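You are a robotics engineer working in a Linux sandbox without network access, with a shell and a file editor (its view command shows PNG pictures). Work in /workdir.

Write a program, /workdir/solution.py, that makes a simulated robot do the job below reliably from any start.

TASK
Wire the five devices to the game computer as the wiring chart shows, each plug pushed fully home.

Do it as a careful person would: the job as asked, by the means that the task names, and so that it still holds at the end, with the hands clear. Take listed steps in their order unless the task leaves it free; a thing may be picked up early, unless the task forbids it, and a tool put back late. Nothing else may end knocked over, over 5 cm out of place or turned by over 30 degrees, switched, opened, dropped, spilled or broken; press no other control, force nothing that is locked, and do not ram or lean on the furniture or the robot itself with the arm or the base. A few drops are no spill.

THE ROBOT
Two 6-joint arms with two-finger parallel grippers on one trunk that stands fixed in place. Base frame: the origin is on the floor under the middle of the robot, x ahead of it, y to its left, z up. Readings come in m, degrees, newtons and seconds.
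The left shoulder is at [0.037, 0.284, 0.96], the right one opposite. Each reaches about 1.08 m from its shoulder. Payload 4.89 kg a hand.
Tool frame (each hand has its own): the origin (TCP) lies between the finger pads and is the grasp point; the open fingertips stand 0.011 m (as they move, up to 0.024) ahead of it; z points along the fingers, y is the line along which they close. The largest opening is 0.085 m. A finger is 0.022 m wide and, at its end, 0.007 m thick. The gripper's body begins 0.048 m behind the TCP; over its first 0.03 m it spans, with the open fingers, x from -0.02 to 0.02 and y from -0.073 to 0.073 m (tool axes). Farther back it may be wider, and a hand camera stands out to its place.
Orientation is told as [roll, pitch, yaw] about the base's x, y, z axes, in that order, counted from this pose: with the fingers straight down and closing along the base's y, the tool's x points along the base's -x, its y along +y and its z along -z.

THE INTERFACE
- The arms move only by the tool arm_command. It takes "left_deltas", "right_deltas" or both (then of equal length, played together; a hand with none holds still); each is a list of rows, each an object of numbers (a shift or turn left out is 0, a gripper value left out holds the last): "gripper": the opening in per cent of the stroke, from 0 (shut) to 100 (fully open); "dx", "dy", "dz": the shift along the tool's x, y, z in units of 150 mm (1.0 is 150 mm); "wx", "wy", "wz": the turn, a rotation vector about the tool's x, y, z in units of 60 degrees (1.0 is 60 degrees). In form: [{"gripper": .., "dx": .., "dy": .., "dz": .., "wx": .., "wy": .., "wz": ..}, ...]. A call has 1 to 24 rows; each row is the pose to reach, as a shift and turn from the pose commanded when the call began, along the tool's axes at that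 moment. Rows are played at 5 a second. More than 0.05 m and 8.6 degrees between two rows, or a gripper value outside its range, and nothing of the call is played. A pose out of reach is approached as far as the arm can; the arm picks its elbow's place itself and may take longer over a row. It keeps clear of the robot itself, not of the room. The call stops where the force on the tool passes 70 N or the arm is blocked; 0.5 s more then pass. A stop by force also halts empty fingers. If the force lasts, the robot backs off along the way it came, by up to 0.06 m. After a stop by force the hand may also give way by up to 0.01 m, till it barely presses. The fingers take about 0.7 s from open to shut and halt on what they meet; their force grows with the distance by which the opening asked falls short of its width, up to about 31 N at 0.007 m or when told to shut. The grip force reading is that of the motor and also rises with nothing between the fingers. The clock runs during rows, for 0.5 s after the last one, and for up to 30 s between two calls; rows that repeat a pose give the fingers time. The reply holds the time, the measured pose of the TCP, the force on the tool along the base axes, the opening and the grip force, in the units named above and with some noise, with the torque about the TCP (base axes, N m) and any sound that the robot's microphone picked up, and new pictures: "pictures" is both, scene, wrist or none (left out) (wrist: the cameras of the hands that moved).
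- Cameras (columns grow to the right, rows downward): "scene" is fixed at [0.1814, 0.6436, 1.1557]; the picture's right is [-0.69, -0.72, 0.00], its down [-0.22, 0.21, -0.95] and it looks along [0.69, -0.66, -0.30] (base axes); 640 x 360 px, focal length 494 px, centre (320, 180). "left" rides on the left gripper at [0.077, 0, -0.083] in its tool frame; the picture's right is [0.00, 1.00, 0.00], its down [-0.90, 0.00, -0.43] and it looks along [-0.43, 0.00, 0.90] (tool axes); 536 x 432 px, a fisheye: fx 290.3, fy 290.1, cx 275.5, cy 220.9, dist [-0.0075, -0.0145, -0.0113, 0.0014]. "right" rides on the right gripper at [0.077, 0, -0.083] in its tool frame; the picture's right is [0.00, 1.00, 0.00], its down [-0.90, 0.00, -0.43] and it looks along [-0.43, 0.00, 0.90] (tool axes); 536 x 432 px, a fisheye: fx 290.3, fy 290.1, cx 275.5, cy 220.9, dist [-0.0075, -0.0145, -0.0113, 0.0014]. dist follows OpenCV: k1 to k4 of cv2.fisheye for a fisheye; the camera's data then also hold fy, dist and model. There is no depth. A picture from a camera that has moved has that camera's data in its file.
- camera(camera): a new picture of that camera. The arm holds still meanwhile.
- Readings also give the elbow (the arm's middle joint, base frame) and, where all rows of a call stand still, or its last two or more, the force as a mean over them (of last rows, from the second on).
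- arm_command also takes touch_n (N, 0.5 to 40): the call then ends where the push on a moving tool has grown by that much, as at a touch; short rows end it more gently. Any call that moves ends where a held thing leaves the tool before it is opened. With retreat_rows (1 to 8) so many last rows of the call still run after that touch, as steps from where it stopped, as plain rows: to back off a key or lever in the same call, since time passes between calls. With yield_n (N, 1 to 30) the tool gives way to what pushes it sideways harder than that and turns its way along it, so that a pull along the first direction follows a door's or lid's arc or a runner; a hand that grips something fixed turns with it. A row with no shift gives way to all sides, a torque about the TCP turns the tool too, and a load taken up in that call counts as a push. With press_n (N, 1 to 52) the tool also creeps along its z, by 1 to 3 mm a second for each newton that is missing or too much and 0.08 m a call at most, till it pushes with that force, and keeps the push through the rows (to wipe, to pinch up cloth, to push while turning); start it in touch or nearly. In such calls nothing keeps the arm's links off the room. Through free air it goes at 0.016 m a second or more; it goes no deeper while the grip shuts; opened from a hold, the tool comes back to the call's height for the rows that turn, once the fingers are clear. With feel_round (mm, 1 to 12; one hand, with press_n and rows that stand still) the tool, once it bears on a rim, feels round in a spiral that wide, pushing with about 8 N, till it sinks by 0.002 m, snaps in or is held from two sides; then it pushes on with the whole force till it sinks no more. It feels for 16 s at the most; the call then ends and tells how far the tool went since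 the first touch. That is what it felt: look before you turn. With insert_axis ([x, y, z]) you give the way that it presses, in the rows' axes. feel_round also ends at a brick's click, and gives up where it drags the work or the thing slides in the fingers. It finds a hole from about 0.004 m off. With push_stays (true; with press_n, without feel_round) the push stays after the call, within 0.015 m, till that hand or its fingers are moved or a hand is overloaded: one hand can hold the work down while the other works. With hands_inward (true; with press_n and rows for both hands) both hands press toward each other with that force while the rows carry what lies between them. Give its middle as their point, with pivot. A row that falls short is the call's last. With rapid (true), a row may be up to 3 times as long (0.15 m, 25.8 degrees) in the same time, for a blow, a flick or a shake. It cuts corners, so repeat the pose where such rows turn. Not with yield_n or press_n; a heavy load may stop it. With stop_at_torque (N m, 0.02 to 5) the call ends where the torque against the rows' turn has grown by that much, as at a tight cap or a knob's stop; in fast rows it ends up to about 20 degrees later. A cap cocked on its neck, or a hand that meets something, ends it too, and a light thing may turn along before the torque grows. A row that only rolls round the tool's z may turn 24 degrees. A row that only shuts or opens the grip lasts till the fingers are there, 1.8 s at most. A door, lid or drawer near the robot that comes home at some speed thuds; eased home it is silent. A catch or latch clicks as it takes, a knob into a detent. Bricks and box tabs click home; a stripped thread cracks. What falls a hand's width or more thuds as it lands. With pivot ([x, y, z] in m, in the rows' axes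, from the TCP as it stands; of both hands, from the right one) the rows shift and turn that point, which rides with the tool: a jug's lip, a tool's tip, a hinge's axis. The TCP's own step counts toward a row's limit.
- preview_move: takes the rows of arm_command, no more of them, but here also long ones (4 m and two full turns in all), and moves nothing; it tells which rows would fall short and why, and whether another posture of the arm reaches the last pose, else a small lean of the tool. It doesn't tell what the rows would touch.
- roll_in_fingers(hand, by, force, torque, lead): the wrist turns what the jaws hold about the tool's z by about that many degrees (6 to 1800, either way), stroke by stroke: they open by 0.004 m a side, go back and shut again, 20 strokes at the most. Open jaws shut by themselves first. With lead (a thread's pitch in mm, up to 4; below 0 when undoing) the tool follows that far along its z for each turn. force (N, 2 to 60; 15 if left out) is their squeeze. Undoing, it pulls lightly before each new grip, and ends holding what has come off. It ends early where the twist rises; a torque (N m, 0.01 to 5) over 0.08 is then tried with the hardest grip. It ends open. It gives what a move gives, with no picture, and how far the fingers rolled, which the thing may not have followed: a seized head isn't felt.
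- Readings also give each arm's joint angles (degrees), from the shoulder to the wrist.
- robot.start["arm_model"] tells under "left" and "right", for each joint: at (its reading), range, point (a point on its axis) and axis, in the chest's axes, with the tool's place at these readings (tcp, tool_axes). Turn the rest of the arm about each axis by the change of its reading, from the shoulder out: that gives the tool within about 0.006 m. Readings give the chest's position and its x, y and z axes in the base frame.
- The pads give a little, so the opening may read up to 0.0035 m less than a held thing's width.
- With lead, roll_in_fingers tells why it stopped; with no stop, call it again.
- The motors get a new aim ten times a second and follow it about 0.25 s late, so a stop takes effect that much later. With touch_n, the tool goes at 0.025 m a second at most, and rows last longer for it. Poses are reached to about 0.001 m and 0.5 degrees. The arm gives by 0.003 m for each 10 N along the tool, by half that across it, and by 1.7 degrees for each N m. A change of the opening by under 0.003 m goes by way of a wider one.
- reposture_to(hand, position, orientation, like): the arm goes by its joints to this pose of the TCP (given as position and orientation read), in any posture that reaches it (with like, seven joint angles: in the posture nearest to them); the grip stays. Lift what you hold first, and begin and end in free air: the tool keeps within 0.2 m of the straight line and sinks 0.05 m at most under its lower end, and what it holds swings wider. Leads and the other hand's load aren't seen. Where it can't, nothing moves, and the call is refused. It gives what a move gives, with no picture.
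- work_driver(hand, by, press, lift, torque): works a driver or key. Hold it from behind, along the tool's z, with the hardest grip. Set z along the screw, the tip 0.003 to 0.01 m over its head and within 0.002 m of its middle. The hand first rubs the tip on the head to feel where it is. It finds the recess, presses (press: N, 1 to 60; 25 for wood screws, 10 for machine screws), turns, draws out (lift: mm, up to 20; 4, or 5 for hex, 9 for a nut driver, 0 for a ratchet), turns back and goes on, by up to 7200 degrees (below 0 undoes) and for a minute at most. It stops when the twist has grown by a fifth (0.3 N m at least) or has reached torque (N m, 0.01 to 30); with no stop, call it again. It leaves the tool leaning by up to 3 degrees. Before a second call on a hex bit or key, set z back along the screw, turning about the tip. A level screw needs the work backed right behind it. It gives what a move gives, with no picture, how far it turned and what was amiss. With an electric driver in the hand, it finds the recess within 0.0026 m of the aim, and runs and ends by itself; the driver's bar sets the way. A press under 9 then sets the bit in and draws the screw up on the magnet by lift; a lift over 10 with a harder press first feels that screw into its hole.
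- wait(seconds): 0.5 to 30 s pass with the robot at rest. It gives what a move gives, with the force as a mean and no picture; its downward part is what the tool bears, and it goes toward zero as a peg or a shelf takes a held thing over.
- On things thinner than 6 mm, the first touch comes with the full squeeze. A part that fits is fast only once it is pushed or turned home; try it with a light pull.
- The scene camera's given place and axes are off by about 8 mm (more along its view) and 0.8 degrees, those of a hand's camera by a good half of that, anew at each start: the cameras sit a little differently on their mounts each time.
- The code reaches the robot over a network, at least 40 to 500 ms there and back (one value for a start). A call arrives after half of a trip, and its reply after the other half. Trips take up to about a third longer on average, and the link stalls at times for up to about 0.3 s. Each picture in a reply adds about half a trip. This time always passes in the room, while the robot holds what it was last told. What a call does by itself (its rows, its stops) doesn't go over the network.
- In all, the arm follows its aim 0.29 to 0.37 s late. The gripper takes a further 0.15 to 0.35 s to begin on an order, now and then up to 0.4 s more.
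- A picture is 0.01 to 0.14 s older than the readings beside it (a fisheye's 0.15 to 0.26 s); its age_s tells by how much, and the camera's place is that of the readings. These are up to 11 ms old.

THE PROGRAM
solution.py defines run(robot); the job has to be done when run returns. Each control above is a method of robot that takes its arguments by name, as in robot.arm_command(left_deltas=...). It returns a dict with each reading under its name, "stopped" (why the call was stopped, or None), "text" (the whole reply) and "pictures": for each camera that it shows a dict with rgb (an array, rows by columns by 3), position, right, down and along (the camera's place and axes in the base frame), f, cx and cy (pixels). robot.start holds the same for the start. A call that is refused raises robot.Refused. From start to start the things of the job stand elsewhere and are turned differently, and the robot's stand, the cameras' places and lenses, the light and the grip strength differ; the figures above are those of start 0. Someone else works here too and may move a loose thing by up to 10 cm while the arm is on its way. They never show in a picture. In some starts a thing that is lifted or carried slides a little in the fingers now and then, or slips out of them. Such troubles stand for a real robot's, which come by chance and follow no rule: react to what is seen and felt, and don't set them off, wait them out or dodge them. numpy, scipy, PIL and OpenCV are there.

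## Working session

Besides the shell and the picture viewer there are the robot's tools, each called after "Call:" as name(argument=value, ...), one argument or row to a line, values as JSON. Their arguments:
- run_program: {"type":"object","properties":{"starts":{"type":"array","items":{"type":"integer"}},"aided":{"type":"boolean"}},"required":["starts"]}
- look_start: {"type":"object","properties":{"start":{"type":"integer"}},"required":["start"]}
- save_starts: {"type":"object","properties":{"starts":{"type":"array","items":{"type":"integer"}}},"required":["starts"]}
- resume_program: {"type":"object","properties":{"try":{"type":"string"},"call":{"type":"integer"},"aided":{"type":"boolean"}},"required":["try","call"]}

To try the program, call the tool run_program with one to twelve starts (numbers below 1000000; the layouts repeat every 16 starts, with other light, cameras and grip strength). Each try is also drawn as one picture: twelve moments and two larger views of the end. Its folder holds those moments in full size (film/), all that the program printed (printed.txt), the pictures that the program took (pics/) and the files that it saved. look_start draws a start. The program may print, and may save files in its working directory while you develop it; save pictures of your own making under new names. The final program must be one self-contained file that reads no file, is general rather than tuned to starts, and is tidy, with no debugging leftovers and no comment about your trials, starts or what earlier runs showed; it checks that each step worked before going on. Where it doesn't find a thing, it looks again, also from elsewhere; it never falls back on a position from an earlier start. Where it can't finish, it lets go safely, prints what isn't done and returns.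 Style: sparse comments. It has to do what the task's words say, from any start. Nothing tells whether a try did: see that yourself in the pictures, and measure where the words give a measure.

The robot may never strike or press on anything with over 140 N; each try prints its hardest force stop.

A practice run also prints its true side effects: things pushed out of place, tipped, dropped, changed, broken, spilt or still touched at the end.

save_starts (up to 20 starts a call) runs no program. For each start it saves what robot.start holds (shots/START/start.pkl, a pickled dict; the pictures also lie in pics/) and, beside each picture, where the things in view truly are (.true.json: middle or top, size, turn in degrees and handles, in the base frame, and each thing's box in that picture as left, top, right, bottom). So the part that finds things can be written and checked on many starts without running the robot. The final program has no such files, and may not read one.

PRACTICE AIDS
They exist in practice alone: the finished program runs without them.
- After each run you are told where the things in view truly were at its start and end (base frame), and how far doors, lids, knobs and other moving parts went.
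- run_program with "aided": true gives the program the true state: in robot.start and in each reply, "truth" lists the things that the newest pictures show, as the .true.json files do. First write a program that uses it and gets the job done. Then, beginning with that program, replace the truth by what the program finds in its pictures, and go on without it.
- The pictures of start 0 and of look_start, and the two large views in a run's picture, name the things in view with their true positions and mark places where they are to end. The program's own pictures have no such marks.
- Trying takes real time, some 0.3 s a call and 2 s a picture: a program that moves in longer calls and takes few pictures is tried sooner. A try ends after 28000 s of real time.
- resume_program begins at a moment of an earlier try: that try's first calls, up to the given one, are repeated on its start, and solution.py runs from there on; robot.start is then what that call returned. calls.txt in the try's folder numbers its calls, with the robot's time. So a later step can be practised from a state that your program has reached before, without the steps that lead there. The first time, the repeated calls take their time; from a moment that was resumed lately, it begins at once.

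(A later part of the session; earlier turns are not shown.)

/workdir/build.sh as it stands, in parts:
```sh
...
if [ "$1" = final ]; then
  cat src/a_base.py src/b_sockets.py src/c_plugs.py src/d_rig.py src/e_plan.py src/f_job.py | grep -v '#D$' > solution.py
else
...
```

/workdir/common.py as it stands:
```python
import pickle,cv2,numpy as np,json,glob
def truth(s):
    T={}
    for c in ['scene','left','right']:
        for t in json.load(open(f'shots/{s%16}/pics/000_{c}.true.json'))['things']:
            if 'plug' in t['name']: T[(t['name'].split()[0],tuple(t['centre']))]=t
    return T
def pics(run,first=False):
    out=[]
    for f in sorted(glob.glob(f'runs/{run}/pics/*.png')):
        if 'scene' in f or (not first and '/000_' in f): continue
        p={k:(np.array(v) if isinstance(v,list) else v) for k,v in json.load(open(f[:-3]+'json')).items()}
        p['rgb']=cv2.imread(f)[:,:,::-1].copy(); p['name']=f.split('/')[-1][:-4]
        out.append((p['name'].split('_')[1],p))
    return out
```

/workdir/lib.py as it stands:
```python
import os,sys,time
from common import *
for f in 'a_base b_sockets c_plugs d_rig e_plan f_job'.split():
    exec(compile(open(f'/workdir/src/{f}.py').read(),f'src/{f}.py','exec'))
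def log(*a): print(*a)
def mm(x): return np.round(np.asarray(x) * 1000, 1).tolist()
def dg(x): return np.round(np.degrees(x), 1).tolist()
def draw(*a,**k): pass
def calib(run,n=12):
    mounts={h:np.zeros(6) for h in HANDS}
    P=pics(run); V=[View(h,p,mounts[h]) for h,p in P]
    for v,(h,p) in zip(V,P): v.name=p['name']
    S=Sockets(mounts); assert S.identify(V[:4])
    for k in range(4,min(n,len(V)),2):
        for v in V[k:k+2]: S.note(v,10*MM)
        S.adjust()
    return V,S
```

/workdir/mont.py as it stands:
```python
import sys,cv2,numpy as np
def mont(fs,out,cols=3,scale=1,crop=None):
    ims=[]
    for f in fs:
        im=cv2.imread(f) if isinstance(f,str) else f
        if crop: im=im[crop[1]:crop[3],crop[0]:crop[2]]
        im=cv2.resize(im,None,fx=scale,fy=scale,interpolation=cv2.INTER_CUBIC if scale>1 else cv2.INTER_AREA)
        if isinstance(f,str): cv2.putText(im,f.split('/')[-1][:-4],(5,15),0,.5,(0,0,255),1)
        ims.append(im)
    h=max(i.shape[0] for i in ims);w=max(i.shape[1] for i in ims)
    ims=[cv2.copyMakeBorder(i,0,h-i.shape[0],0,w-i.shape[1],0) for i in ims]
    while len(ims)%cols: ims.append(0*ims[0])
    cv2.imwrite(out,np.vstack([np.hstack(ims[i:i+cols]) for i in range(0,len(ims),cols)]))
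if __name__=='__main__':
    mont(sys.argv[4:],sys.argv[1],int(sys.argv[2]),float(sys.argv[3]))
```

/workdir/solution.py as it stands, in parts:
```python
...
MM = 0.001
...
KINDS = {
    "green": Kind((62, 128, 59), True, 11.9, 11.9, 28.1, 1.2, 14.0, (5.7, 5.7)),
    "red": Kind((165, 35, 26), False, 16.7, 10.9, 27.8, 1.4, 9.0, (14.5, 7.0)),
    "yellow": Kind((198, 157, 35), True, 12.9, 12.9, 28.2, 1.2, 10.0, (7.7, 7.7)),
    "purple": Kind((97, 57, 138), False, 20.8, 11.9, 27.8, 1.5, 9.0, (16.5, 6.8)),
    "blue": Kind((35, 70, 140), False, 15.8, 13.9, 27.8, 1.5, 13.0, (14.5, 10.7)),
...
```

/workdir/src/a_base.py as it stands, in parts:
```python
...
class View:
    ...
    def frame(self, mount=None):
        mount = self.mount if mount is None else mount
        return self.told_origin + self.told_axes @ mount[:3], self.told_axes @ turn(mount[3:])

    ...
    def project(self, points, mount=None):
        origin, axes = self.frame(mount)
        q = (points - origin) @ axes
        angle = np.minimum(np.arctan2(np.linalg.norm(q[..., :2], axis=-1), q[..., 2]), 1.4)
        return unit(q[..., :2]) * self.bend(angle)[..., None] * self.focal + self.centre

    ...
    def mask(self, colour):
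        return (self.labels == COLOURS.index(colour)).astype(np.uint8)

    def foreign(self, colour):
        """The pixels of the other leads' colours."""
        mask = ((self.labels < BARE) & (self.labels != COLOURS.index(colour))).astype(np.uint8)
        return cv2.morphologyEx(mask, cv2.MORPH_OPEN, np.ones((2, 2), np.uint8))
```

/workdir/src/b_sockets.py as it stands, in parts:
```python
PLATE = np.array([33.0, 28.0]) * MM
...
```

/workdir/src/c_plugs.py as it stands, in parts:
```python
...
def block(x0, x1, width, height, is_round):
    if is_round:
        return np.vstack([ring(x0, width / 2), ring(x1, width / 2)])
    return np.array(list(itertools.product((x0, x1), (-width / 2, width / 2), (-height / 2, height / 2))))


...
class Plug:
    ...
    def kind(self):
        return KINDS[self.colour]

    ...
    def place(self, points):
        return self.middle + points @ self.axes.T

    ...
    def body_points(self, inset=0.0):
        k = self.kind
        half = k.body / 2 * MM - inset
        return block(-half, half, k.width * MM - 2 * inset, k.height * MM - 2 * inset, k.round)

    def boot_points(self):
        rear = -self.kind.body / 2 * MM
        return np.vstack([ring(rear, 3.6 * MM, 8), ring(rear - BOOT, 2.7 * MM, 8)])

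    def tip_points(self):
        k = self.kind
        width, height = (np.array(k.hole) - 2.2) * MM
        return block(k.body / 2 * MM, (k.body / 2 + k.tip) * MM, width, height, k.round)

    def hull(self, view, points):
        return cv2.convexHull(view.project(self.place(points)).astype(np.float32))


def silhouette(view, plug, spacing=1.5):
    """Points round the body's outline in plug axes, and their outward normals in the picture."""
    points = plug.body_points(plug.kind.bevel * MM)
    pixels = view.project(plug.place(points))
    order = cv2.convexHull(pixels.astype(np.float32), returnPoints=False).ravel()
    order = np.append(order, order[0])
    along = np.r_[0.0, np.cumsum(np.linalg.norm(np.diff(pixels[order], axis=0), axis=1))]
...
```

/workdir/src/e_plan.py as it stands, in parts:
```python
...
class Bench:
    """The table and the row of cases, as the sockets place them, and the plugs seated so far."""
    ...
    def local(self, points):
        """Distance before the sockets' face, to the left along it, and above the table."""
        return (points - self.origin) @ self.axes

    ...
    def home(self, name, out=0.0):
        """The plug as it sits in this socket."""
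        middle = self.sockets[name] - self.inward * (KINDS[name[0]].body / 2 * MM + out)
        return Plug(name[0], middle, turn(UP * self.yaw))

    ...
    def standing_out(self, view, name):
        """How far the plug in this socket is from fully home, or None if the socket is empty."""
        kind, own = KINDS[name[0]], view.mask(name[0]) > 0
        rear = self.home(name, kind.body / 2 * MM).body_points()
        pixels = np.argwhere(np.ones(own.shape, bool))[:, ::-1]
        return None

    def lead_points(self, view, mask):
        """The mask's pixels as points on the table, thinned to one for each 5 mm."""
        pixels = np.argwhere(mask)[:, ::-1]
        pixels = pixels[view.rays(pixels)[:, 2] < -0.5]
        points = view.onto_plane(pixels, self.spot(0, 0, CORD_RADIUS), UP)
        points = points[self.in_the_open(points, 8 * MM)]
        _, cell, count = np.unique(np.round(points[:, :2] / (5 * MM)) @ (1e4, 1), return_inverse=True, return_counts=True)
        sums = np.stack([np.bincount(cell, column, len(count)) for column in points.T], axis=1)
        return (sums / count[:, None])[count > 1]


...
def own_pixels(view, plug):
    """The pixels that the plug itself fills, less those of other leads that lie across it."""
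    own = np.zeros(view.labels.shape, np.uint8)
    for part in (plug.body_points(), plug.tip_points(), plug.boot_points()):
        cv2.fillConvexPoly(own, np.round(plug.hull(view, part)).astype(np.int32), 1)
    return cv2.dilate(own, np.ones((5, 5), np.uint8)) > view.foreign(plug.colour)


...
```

```bash
cd /workdir; python3 mont.py v/a.png 2 1.4 runs/007_start16/pics/246_left.png runs/007_start16/pics/246_right.png runs/007_start16/pics/247_left.png runs/007_start16/pics/247_right.png; grep -n -A14 'tip' runs/007_start16/out.txt | sed -n 1,60p | cut -c1-330
```

```text
133:tip [4.7, 0.2, -0.6]
134-   call 224.7 right 10 err [15.5, 0.7, 0.8] [-0.5, 3.7, 0.2] F [-2.0, -0.1, 1.1] w 20.9 {'press_n': 20, 'insert_axis': [-0.9800386305831637, 0.013851718628737878, 0.19832400877278444], 'feel_round': 3} stopped in row 10 (right hand): it sank and bears again, or is held from two sides; the commanded pose is now the measured o
135:tip [-10.0, 0.6, -1.3] True
136-   call 226.5 right 1 err [0.0, 0.0, 0.0] [0.0, 0.0, -0.1] F [0.2, 0.8, -0.6] w 31.1 {}  
137-   call 228.3 right 3 err [0.0, 0.1, -0.2] [-0.0, -0.0, -0.1] F [-0.6, 0.0, -0.1] w 31.1 {}  
138-   call 232.1 left 13 err [-0.2, -1.3, 0.3] [0.0, 0.2, 0.0] F [0.2, 0.2, -0.4] w 85.2 {}  
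139-   call 232.1 right 13 err [-1.1, 0.7, -0.5] [-0.2, -0.1, 0.1] F [0.0, 0.5, 0.7] w 85.5 {}  
140-loose {'green': [([97.8, 193.4], -69.6, 0.92, ''), ([-3.4, 485.0], 42.1, 0.73, '')], 'red': [([85.7, 439.0], 87.9, 0.9, ''), ([105.1, 67.6], -91.1, 0.85, '')], 'yellow': [([190.8, 351.0], 93.7, 0.95, ''), ([164.2, -20.5], -85.9, 0.93, '')], 'purple': [([112.0, -347.8], -73.9, 0.87, '')], 'blue': [([138.9, -81.3], 78.8, 0.86,
141-  option 0.8 0.0 red [105.0, 74.9] [0.0, -12.0, -91.1] left ('red', 'computer') fit  
142-  option 1.3 0.0 yellow [164.7, -13.3] [0.0, -12.0, -85.9] right ('yellow', 'computer') fit  
143-  option 1.6 0.0 green [2.0, 480.1] [0.0, -12.0, 42.1] left ('green', 'device') fit  
144-  option 1.9 1.1 green [100.3, 200.2] [0.0, -12.0, -69.6] left ('green', 'computer') fit  
145-  option 2.4 0.0 purple [114.0, -340.8] [0.0, -12.0, -73.9] right ('purple', 'device') fit  
146-STEP red ('red', 'computer') left
147-   call 242.4 left 14 err [-0.9, 0.3, -0.2] [-0.1, 0.2, -0.0] F [0.1, -1.0, -1.3] w 85.2 {}  
148-   call 242.4 right 14 err [-1.0, 0.2, -0.6] [0.1, -0.1, -0.1] F [-0.2, 0.8, 0.2] w 85.5 {}  
149-   call 244.7 left 6 err [0.2, -0.9, 0.8] [-0.3, -0.1, 0.0] F [-0.3, 0.3, 0.9] w 29.8 {}  
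--
158:tip [4.3, 0.5, 0.2]
159-   call 271.6 left 10 err [15.5, 0.4, 1.0] [-0.5, 4.0, -0.1] F [-3.1, -0.8, 0.6] w 17.1 {'press_n': 20, 'insert_axis': [-0.9727647630549563, 0.011645787088748786, 0.23150181727519614], 'feel_round': 3} stopped in row 10 (left hand): it sank and bears again, or is held from two sides; the commanded pose is now the measured on
160:tip [-9.9, 0.2, -1.1] True
161-   call 273.4 left 1 err [0.0, 0.0, 0.0] [-0.0, -0.1, 0.1] F [0.4, 0.4, -0.7] w 27.3 {}  
162-   call 275.2 left 3 err [0.3, -0.1, -1.1] [0.0, 0.0, 0.1] F [0.8, 0.1, -0.2] w 27.3 {}  
163-   call 279.0 left 13 err [-0.2, -1.1, -0.1] [0.2, -0.0, -0.1] F [0.5, -0.3, 0.3] w 84.8 {}  
164-   call 279.0 right 13 err [-0.5, 0.1, 0.6] [0.0, 0.1, -0.2] F [0.1, 0.0, 0.1] w 85.5 {}  
165-loose {'green': [([-1.5, 480.5], 54.1, 0.83, ''), ([108.1, 140.2], -94.9, 0.71, '')], 'red': [([83.8, 371.0], 80.8, 0.89, '')], 'yellow': [([190.6, 350.5], 93.8, 0.94, ''), ([164.3, -20.6], -86.0, 0.94, '')], 'purple': [([111.9, -347.7], -74.4, 0.86, '')], 'blue': [([138.7, -81.0], 78.9, 0.86, ''), ([155.3, -447.9], -94.5, 0
166-  option 1.3 0.0 yellow [164.9, -13.4] [0.0, -12.0, -86.0] right ('yellow', 'computer') fit  
167-  option 1.5 0.0 green [2.8, 474.6] [0.0, -12.0, 54.1] left ('green', 'device') fit  
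168-  option 2.4 0.0 purple [113.9, -340.8] [0.0, -12.0, -74.4] right ('purple', 'device') fit  
169-  option 2.7 0.0 blue [154.7, -440.7] [0.0, -12.0, -94.5] right ('blue', 'device') fit  
170-  option 3.0 0.0 yellow [190.1, 343.3] [0.0, -12.0, 93.8] left ('yellow', 'device') fit  
171-STEP yellow ('yellow', 'computer') right
172-   call 290.2 right 13 err [-0.3, 0.1, 0.4] [-0.1, -0.4, 0.0] F [0.9, -0.1, -0.5] w 85.5 {}  
173-   call 290.2 left 13 err [0.6, 0.6, -0.4] [0.0, 0.1, -0.2] F [-0.8, 0.1, 0.4] w 84.8 {}  
174-   call 292.6 right 6 err [-0.9, -0.7, -0.5] [0.1, 0.1, 0.0] F [-0.4, -0.5, -1.0] w 30.3 {}  
--
183:tip [3.6, 0.1, 1.4]
184-   call 313.4 right 10 err [15.3, 0.3, 1.3] [-0.2, 3.9, 0.1] F [-2.0, -0.7, 0.2] w 13.0 {'press_n': 20, 'insert_axis': [-0.9839376478177787, -0.006087241967299818, 0.17840866204321063], 'feel_round': 3} stopped in row 10 (right hand): it sank and bears again, or is held from two sides; the commanded pose is now the measured 
185:tip [-10.0, 0.3, -0.5] True
186-   call 315.7 right 1 err [0.0, 0.1, -0.1] [0.0, 0.0, 0.0] F [0.3, -0.4, -0.2] w 22.8 {}  
187-   call 317.4 right 3 err [0.5, -0.0, -0.3] [0.0, -0.0, 0.0] F [0.5, 0.9, 0.6] w 22.8 {}  
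188-   call 321.4 left 14 err [-0.4, 0.9, -0.1] [0.1, 0.1, 0.0] F [-0.3, 0.0, -1.0] w 84.8 {}  
189-   call 321.4 right 14 err [0.9, 0.9, 0.4] [-0.2, 0.1, 0.1] F [0.1, 0.0, 1.1] w 84.9 {}  
190-loose {'green': [([-0.8, 480.4], 54.3, 0.87, ''), ([108.2, 138.8], -94.9, 0.68, '')], 'red': [([84.0, 371.1], 80.7, 0.9, '')], 'yellow': [([187.6, 296.4], 99.2, 0.9, '')], 'purple': [([111.6, -348.2], -73.6, 0.87, '')], 'blue': [([138.4, -81.1], 78.4, 0.88, ''), ([154.8, -446.8], -98.1, 0.78, 'side')]}
191-  option -13.2 0.8 blue [149.6, -409.3] [0.0, -3.0, 69.7] right None  cord tow
192-  option -9.2 0.0 blue [139.8, -88.2] [0.0, -12.0, 78.4] right None   tow
193-  option -8.7 3.0 blue [153.7, -439.7] [-0.0, -12.0, -98.1] right ('blue', 'device')   
194-  option 1.5 0.0 green [3.4, 474.5] [0.0, -12.0, 54.3] left ('green', 'device') fit  
195-  option 2.4 0.0 purple [113.6, -341.2] [-0.0, -12.0, -73.6] right ('purple', 'device') fit  
196-STEP blue None right
197-   call 333.0 right 10 err [0.6, -0.0, 0.2] [0.2, 0.0, 0.2] F [0.7, -0.5, 0.5] w 84.9 {}  
198-   call 333.0 left 10 err [-0.5, -0.4, -0.5] [-0.1, 0.0, -0.1] F [1.0, 0.2, -0.2] w 84.8 {}  
199-   call 335.4 right 6 err [1.0, -0.8, -0.0] [0.2, 0.2, 0.2] F [0.2, -1.0, 0.5] w 29.6 {}  
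--
229:tip [4.0, -0.2, 0.0]
230-   call 389.1 right 10 err [19.1, 0.5, 0.7] [-0.2, 3.9, -0.1] F [-2.2, 0.0, -0.7] w 16.1 {'press_n': 20, 'insert_axis': [-0.9765086613516917, -0.00074901126719092, 0.215476850931253], 'feel_round': 3} stopped in row 10 (right hand): it sank and bears again, or is held from two sides; the commanded pose is now the measured on
231:tip [-13.7, 0.3, -1.6] True
232-   call 391.0 right 1 err [0.2, 0.0, -0.4] [0.0, 0.0, 0.0] F [-0.4, 0.4, -0.7] w 26.0 {}  
233-   call 392.8 right 3 err [-0.0, 0.2, -0.0] [0.0, 0.0, -0.0] F [0.3, -0.3, 0.2] w 26.0 {}  
234-   call 396.6 left 13 err [0.8, -0.5, -0.4] [-0.1, 0.1, 0.0] F [0.7, 0.5, -0.8] w 84.8 {}  
```

View /workdir/v/a.png

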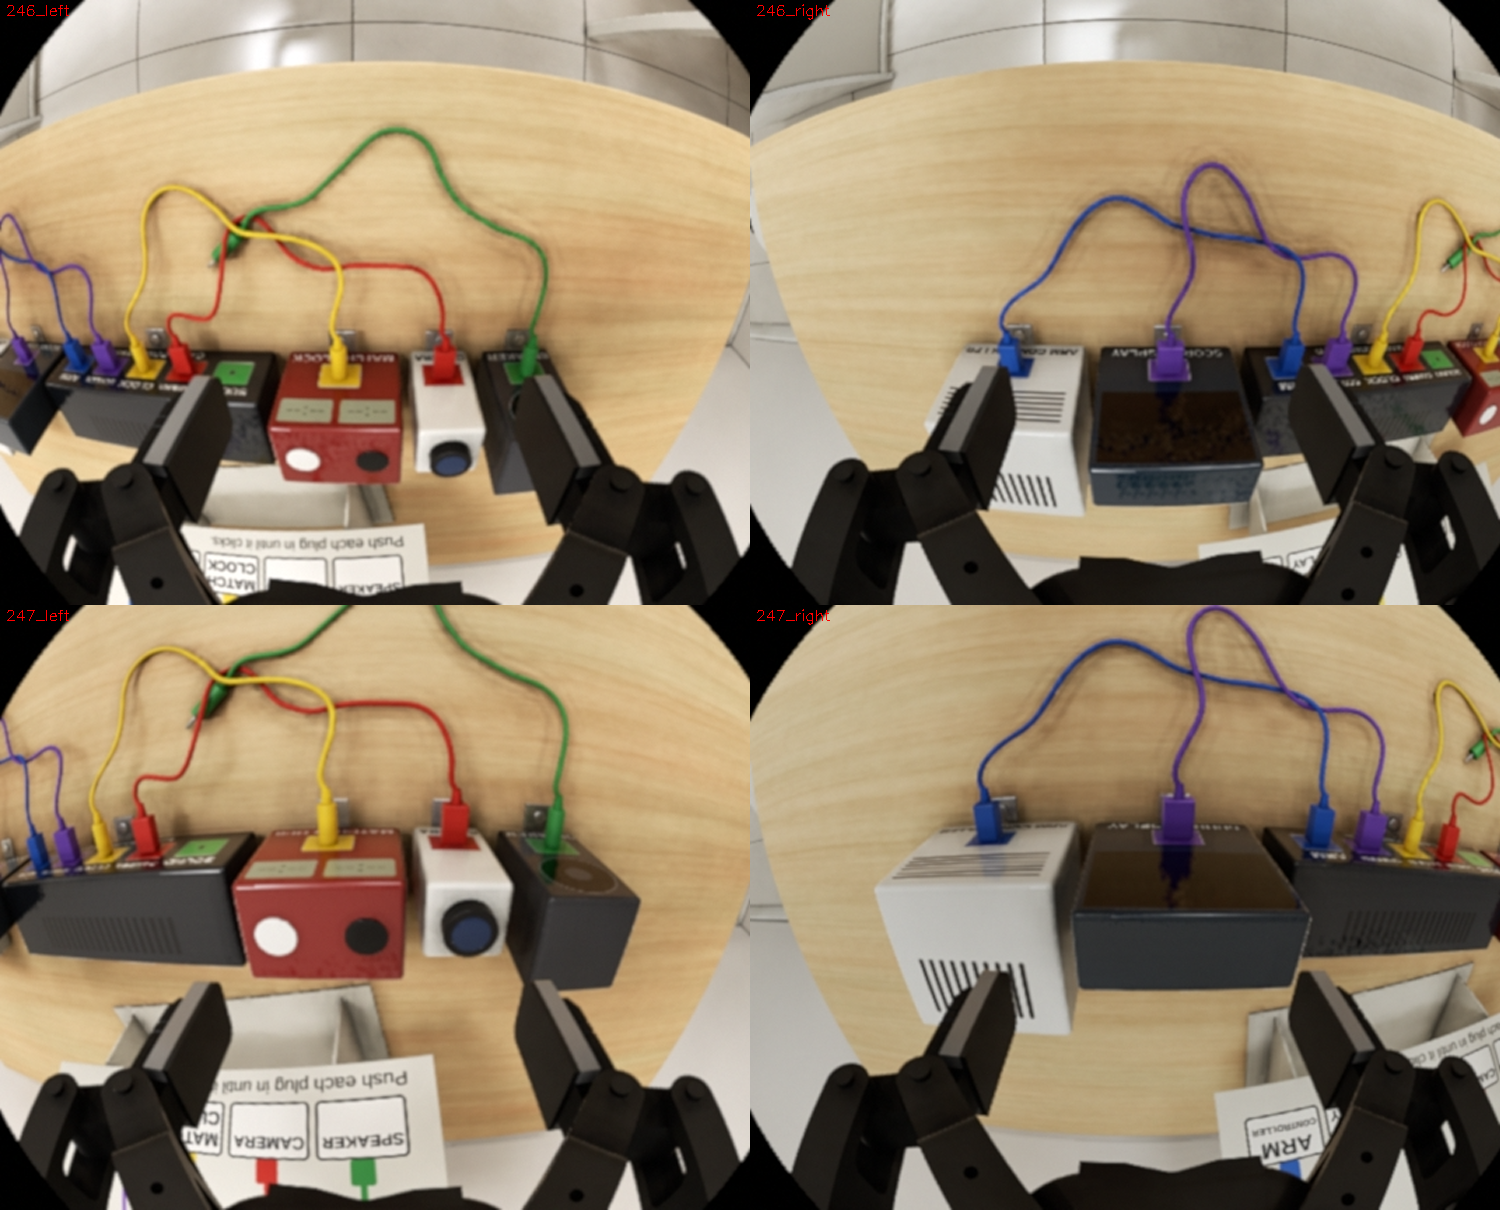

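```bash
cd /workdir; python3 - <<'E'
import re
s=open('src/e_plan.py').read()
a=s.index('        kind, own = KINDS[name[0]], view.mask(name[0]) > 0'); b=s.index('    def lead_points')
s=s[:a]+'''        votes = np.where(view.mask(name[0]), 1.0, view.foreign(name[0]) - 1.0)
        plate = self.home(name, -KINDS[name[0]].body / 2 * MM)
        votes[plate.covers(view, block(0.0, 0.0, *(PLATE + 3 * MM), False))] = 0.0
        outs = np.arange(-2, plate.kind.tip + 5, 0.5) * MM
        shapes = [self.home(name, out).covers(view, plate.body_points(0.5 * MM), plate.boot_points()) for out in outs]
        best = np.argmax([votes[shape].sum() for shape in shapes])
        return outs[best] if votes[shapes[best]].sum() > 0.3 * abs(votes[shapes[best]]).sum() else None

'''+s[b:]
s=s.replace('''    own = np.zeros(view.labels.shape, np.uint8)
    for part in (plug.body_points(), plug.tip_points(), plug.boot_points()):
        cv2.fillConvexPoly(own, np.round(plug.hull(view, part)).astype(np.int32), 1)
    return cv2.dilate(own, np.ones((5, 5), np.uint8)) > view.foreign(plug.colour)
''','''    own = plug.covers(view, plug.body_points(), plug.tip_points(), plug.boot_points()).astype(np.uint8)
    return cv2.dilate(own, np.ones((5, 5), np.uint8)) > view.foreign(plug.colour)
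''')
open('src/e_plan.py','w').write(s)
s=open('src/c_plugs.py').read()
s=s.replace('''        return cv2.convexHull(view.project(self.place(points)).astype(np.float32))
''','''        return cv2.convexHull(view.project(self.place(points)).astype(np.float32))

    def covers(self, view, *parts):
        """The pixels that these parts of the plug fill."""
        pixels = np.zeros(view.labels.shape, np.uint8)
        for part in parts:
            cv2.fillConvexPoly(pixels, np.round(self.hull(view, part) * 8).astype(np.int32), 1, shift=3)
        return pixels > 0
''')
open('src/c_plugs.py','w').write(s)
E
cat > t13.py <<'E'
from lib import *
for run in ['007_start16','007_start20']:
    V,S=calib(run); B=Bench(S)
    print(run)
    for v in V[-6:]:
        t=time.time(); r={}
        for n in sorted(B.sockets,key=B.left.get):
            d=B.sockets[n]-v.frame()[0]
            if abs(d[1])<0.25:
                o=B.standing_out(v,n); r[n[0][0]+n[1][0]]=None if o is None else mm(o)
        print(v.name,mm(B.local(v.frame()[0])),r,'%.2f'%(time.time()-t))
    v=V[-2]
    for sh in (2,5,9):
        r={}
        for n in sorted(B.sockets,key=B.left.get):
            if abs((B.sockets[n]-v.frame()[0])[1])<0.25:
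                B.sockets[n]=B.sockets[n]+B.inward*sh*MM
                o=B.standing_out(v,n); r[n[0][0]+n[1][0]]=None if o is None else mm(o)
                B.sockets[n]=B.sockets[n]-B.inward*sh*MM
        print(sh,r)
E
python3 t13.py
```

```text
007_start16
245_left [294.3, 174.6, 294.7] {'pc': None, 'yc': None, 'rc': 3.0, 'gc': None, 'yd': 4.0, 'rd': -1.0, 'gd': None} 0.19
245_right [297.0, -176.1, 300.2] {'bd': None, 'pd': -2.0, 'bc': -1.0, 'pc': -0.5, 'yc': None, 'rc': None} 0.12
246_left [214.9, 222.8, 294.7] {'yc': -1.0, 'rc': -0.5, 'gc': None, 'yd': -1.5, 'rd': -0.5, 'gd': -1.5} 0.12
246_right [216.7, -226.2, 299.1] {'bd': -2.0, 'pd': -0.5, 'bc': -1.5, 'pc': -0.5, 'yc': 2.0} 0.10
247_left [95.2, 223.9, 295.1] {'yc': -0.5, 'rc': -1.0, 'gc': None, 'yd': -2.0, 'rd': -1.0, 'gd': -1.5} 0.13
247_right [96.3, -226.2, 301.2] {'bd': -1.5, 'pd': -0.5, 'bc': -1.0, 'pc': -0.5, 'yc': 2.0} 0.10
2 {'yc': 2.5, 'rc': 1.0, 'gc': None, 'yd': 0.0, 'rd': 1.0, 'gd': 0.5}
5 {'yc': 4.5, 'rc': 4.0, 'gc': None, 'yd': 4.0, 'rd': 4.0, 'gd': 3.5}
9 {'yc': 5.5, 'rc': 8.0, 'gc': None, 'yd': 6.5, 'rd': 8.0, 'gd': 6.0}
007_start20
259_left [300.2, 167.7, 298.8] {'pc': 1.0, 'yc': None, 'rc': 0.0, 'gc': -1.0, 'yd': 1.0, 'rd': 0.0, 'gd': None} 0.15
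259_right [297.2, -174.3, 299.0] {'bd': None, 'pd': 0.0, 'bc': None, 'pc': -1.0, 'yc': None, 'rc': 1.0} 0.12
260_left [218.8, 219.4, 298.4] {'yc': 3.5, 'rc': 0.5, 'gc': 0.0, 'yd': 1.0, 'rd': 2.5, 'gd': 0.0} 0.14
260_right [217.5, -222.8, 298.9] {'bd': 0.0, 'pd': 1.0, 'bc': None, 'pc': 2.0, 'yc': 3.0} 0.11
261_left [100.2, 217.3, 300.1] {'yc': 0.0, 'rc': 0.5, 'gc': -1.0, 'yd': -1.5, 'rd': -1.0, 'gd': -0.5} 0.13
261_right [96.4, -224.0, 298.5] {'bd': -0.5, 'pd': -1.0, 'bc': None, 'pc': 0.0, 'yc': 1.5} 0.10
2 {'yc': 2.0, 'rc': 2.5, 'gc': 1.0, 'yd': 0.5, 'rd': 1.0, 'gd': 1.5}
5 {'yc': 5.0, 'rc': 5.5, 'gc': 4.0, 'yd': 3.5, 'rd': 4.0, 'gd': 4.5}
9 {'yc': 8.0, 'rc': 8.5, 'gc': 8.0, 'yd': 7.5, 'rd': 8.0, 'gd': 7.5}
```

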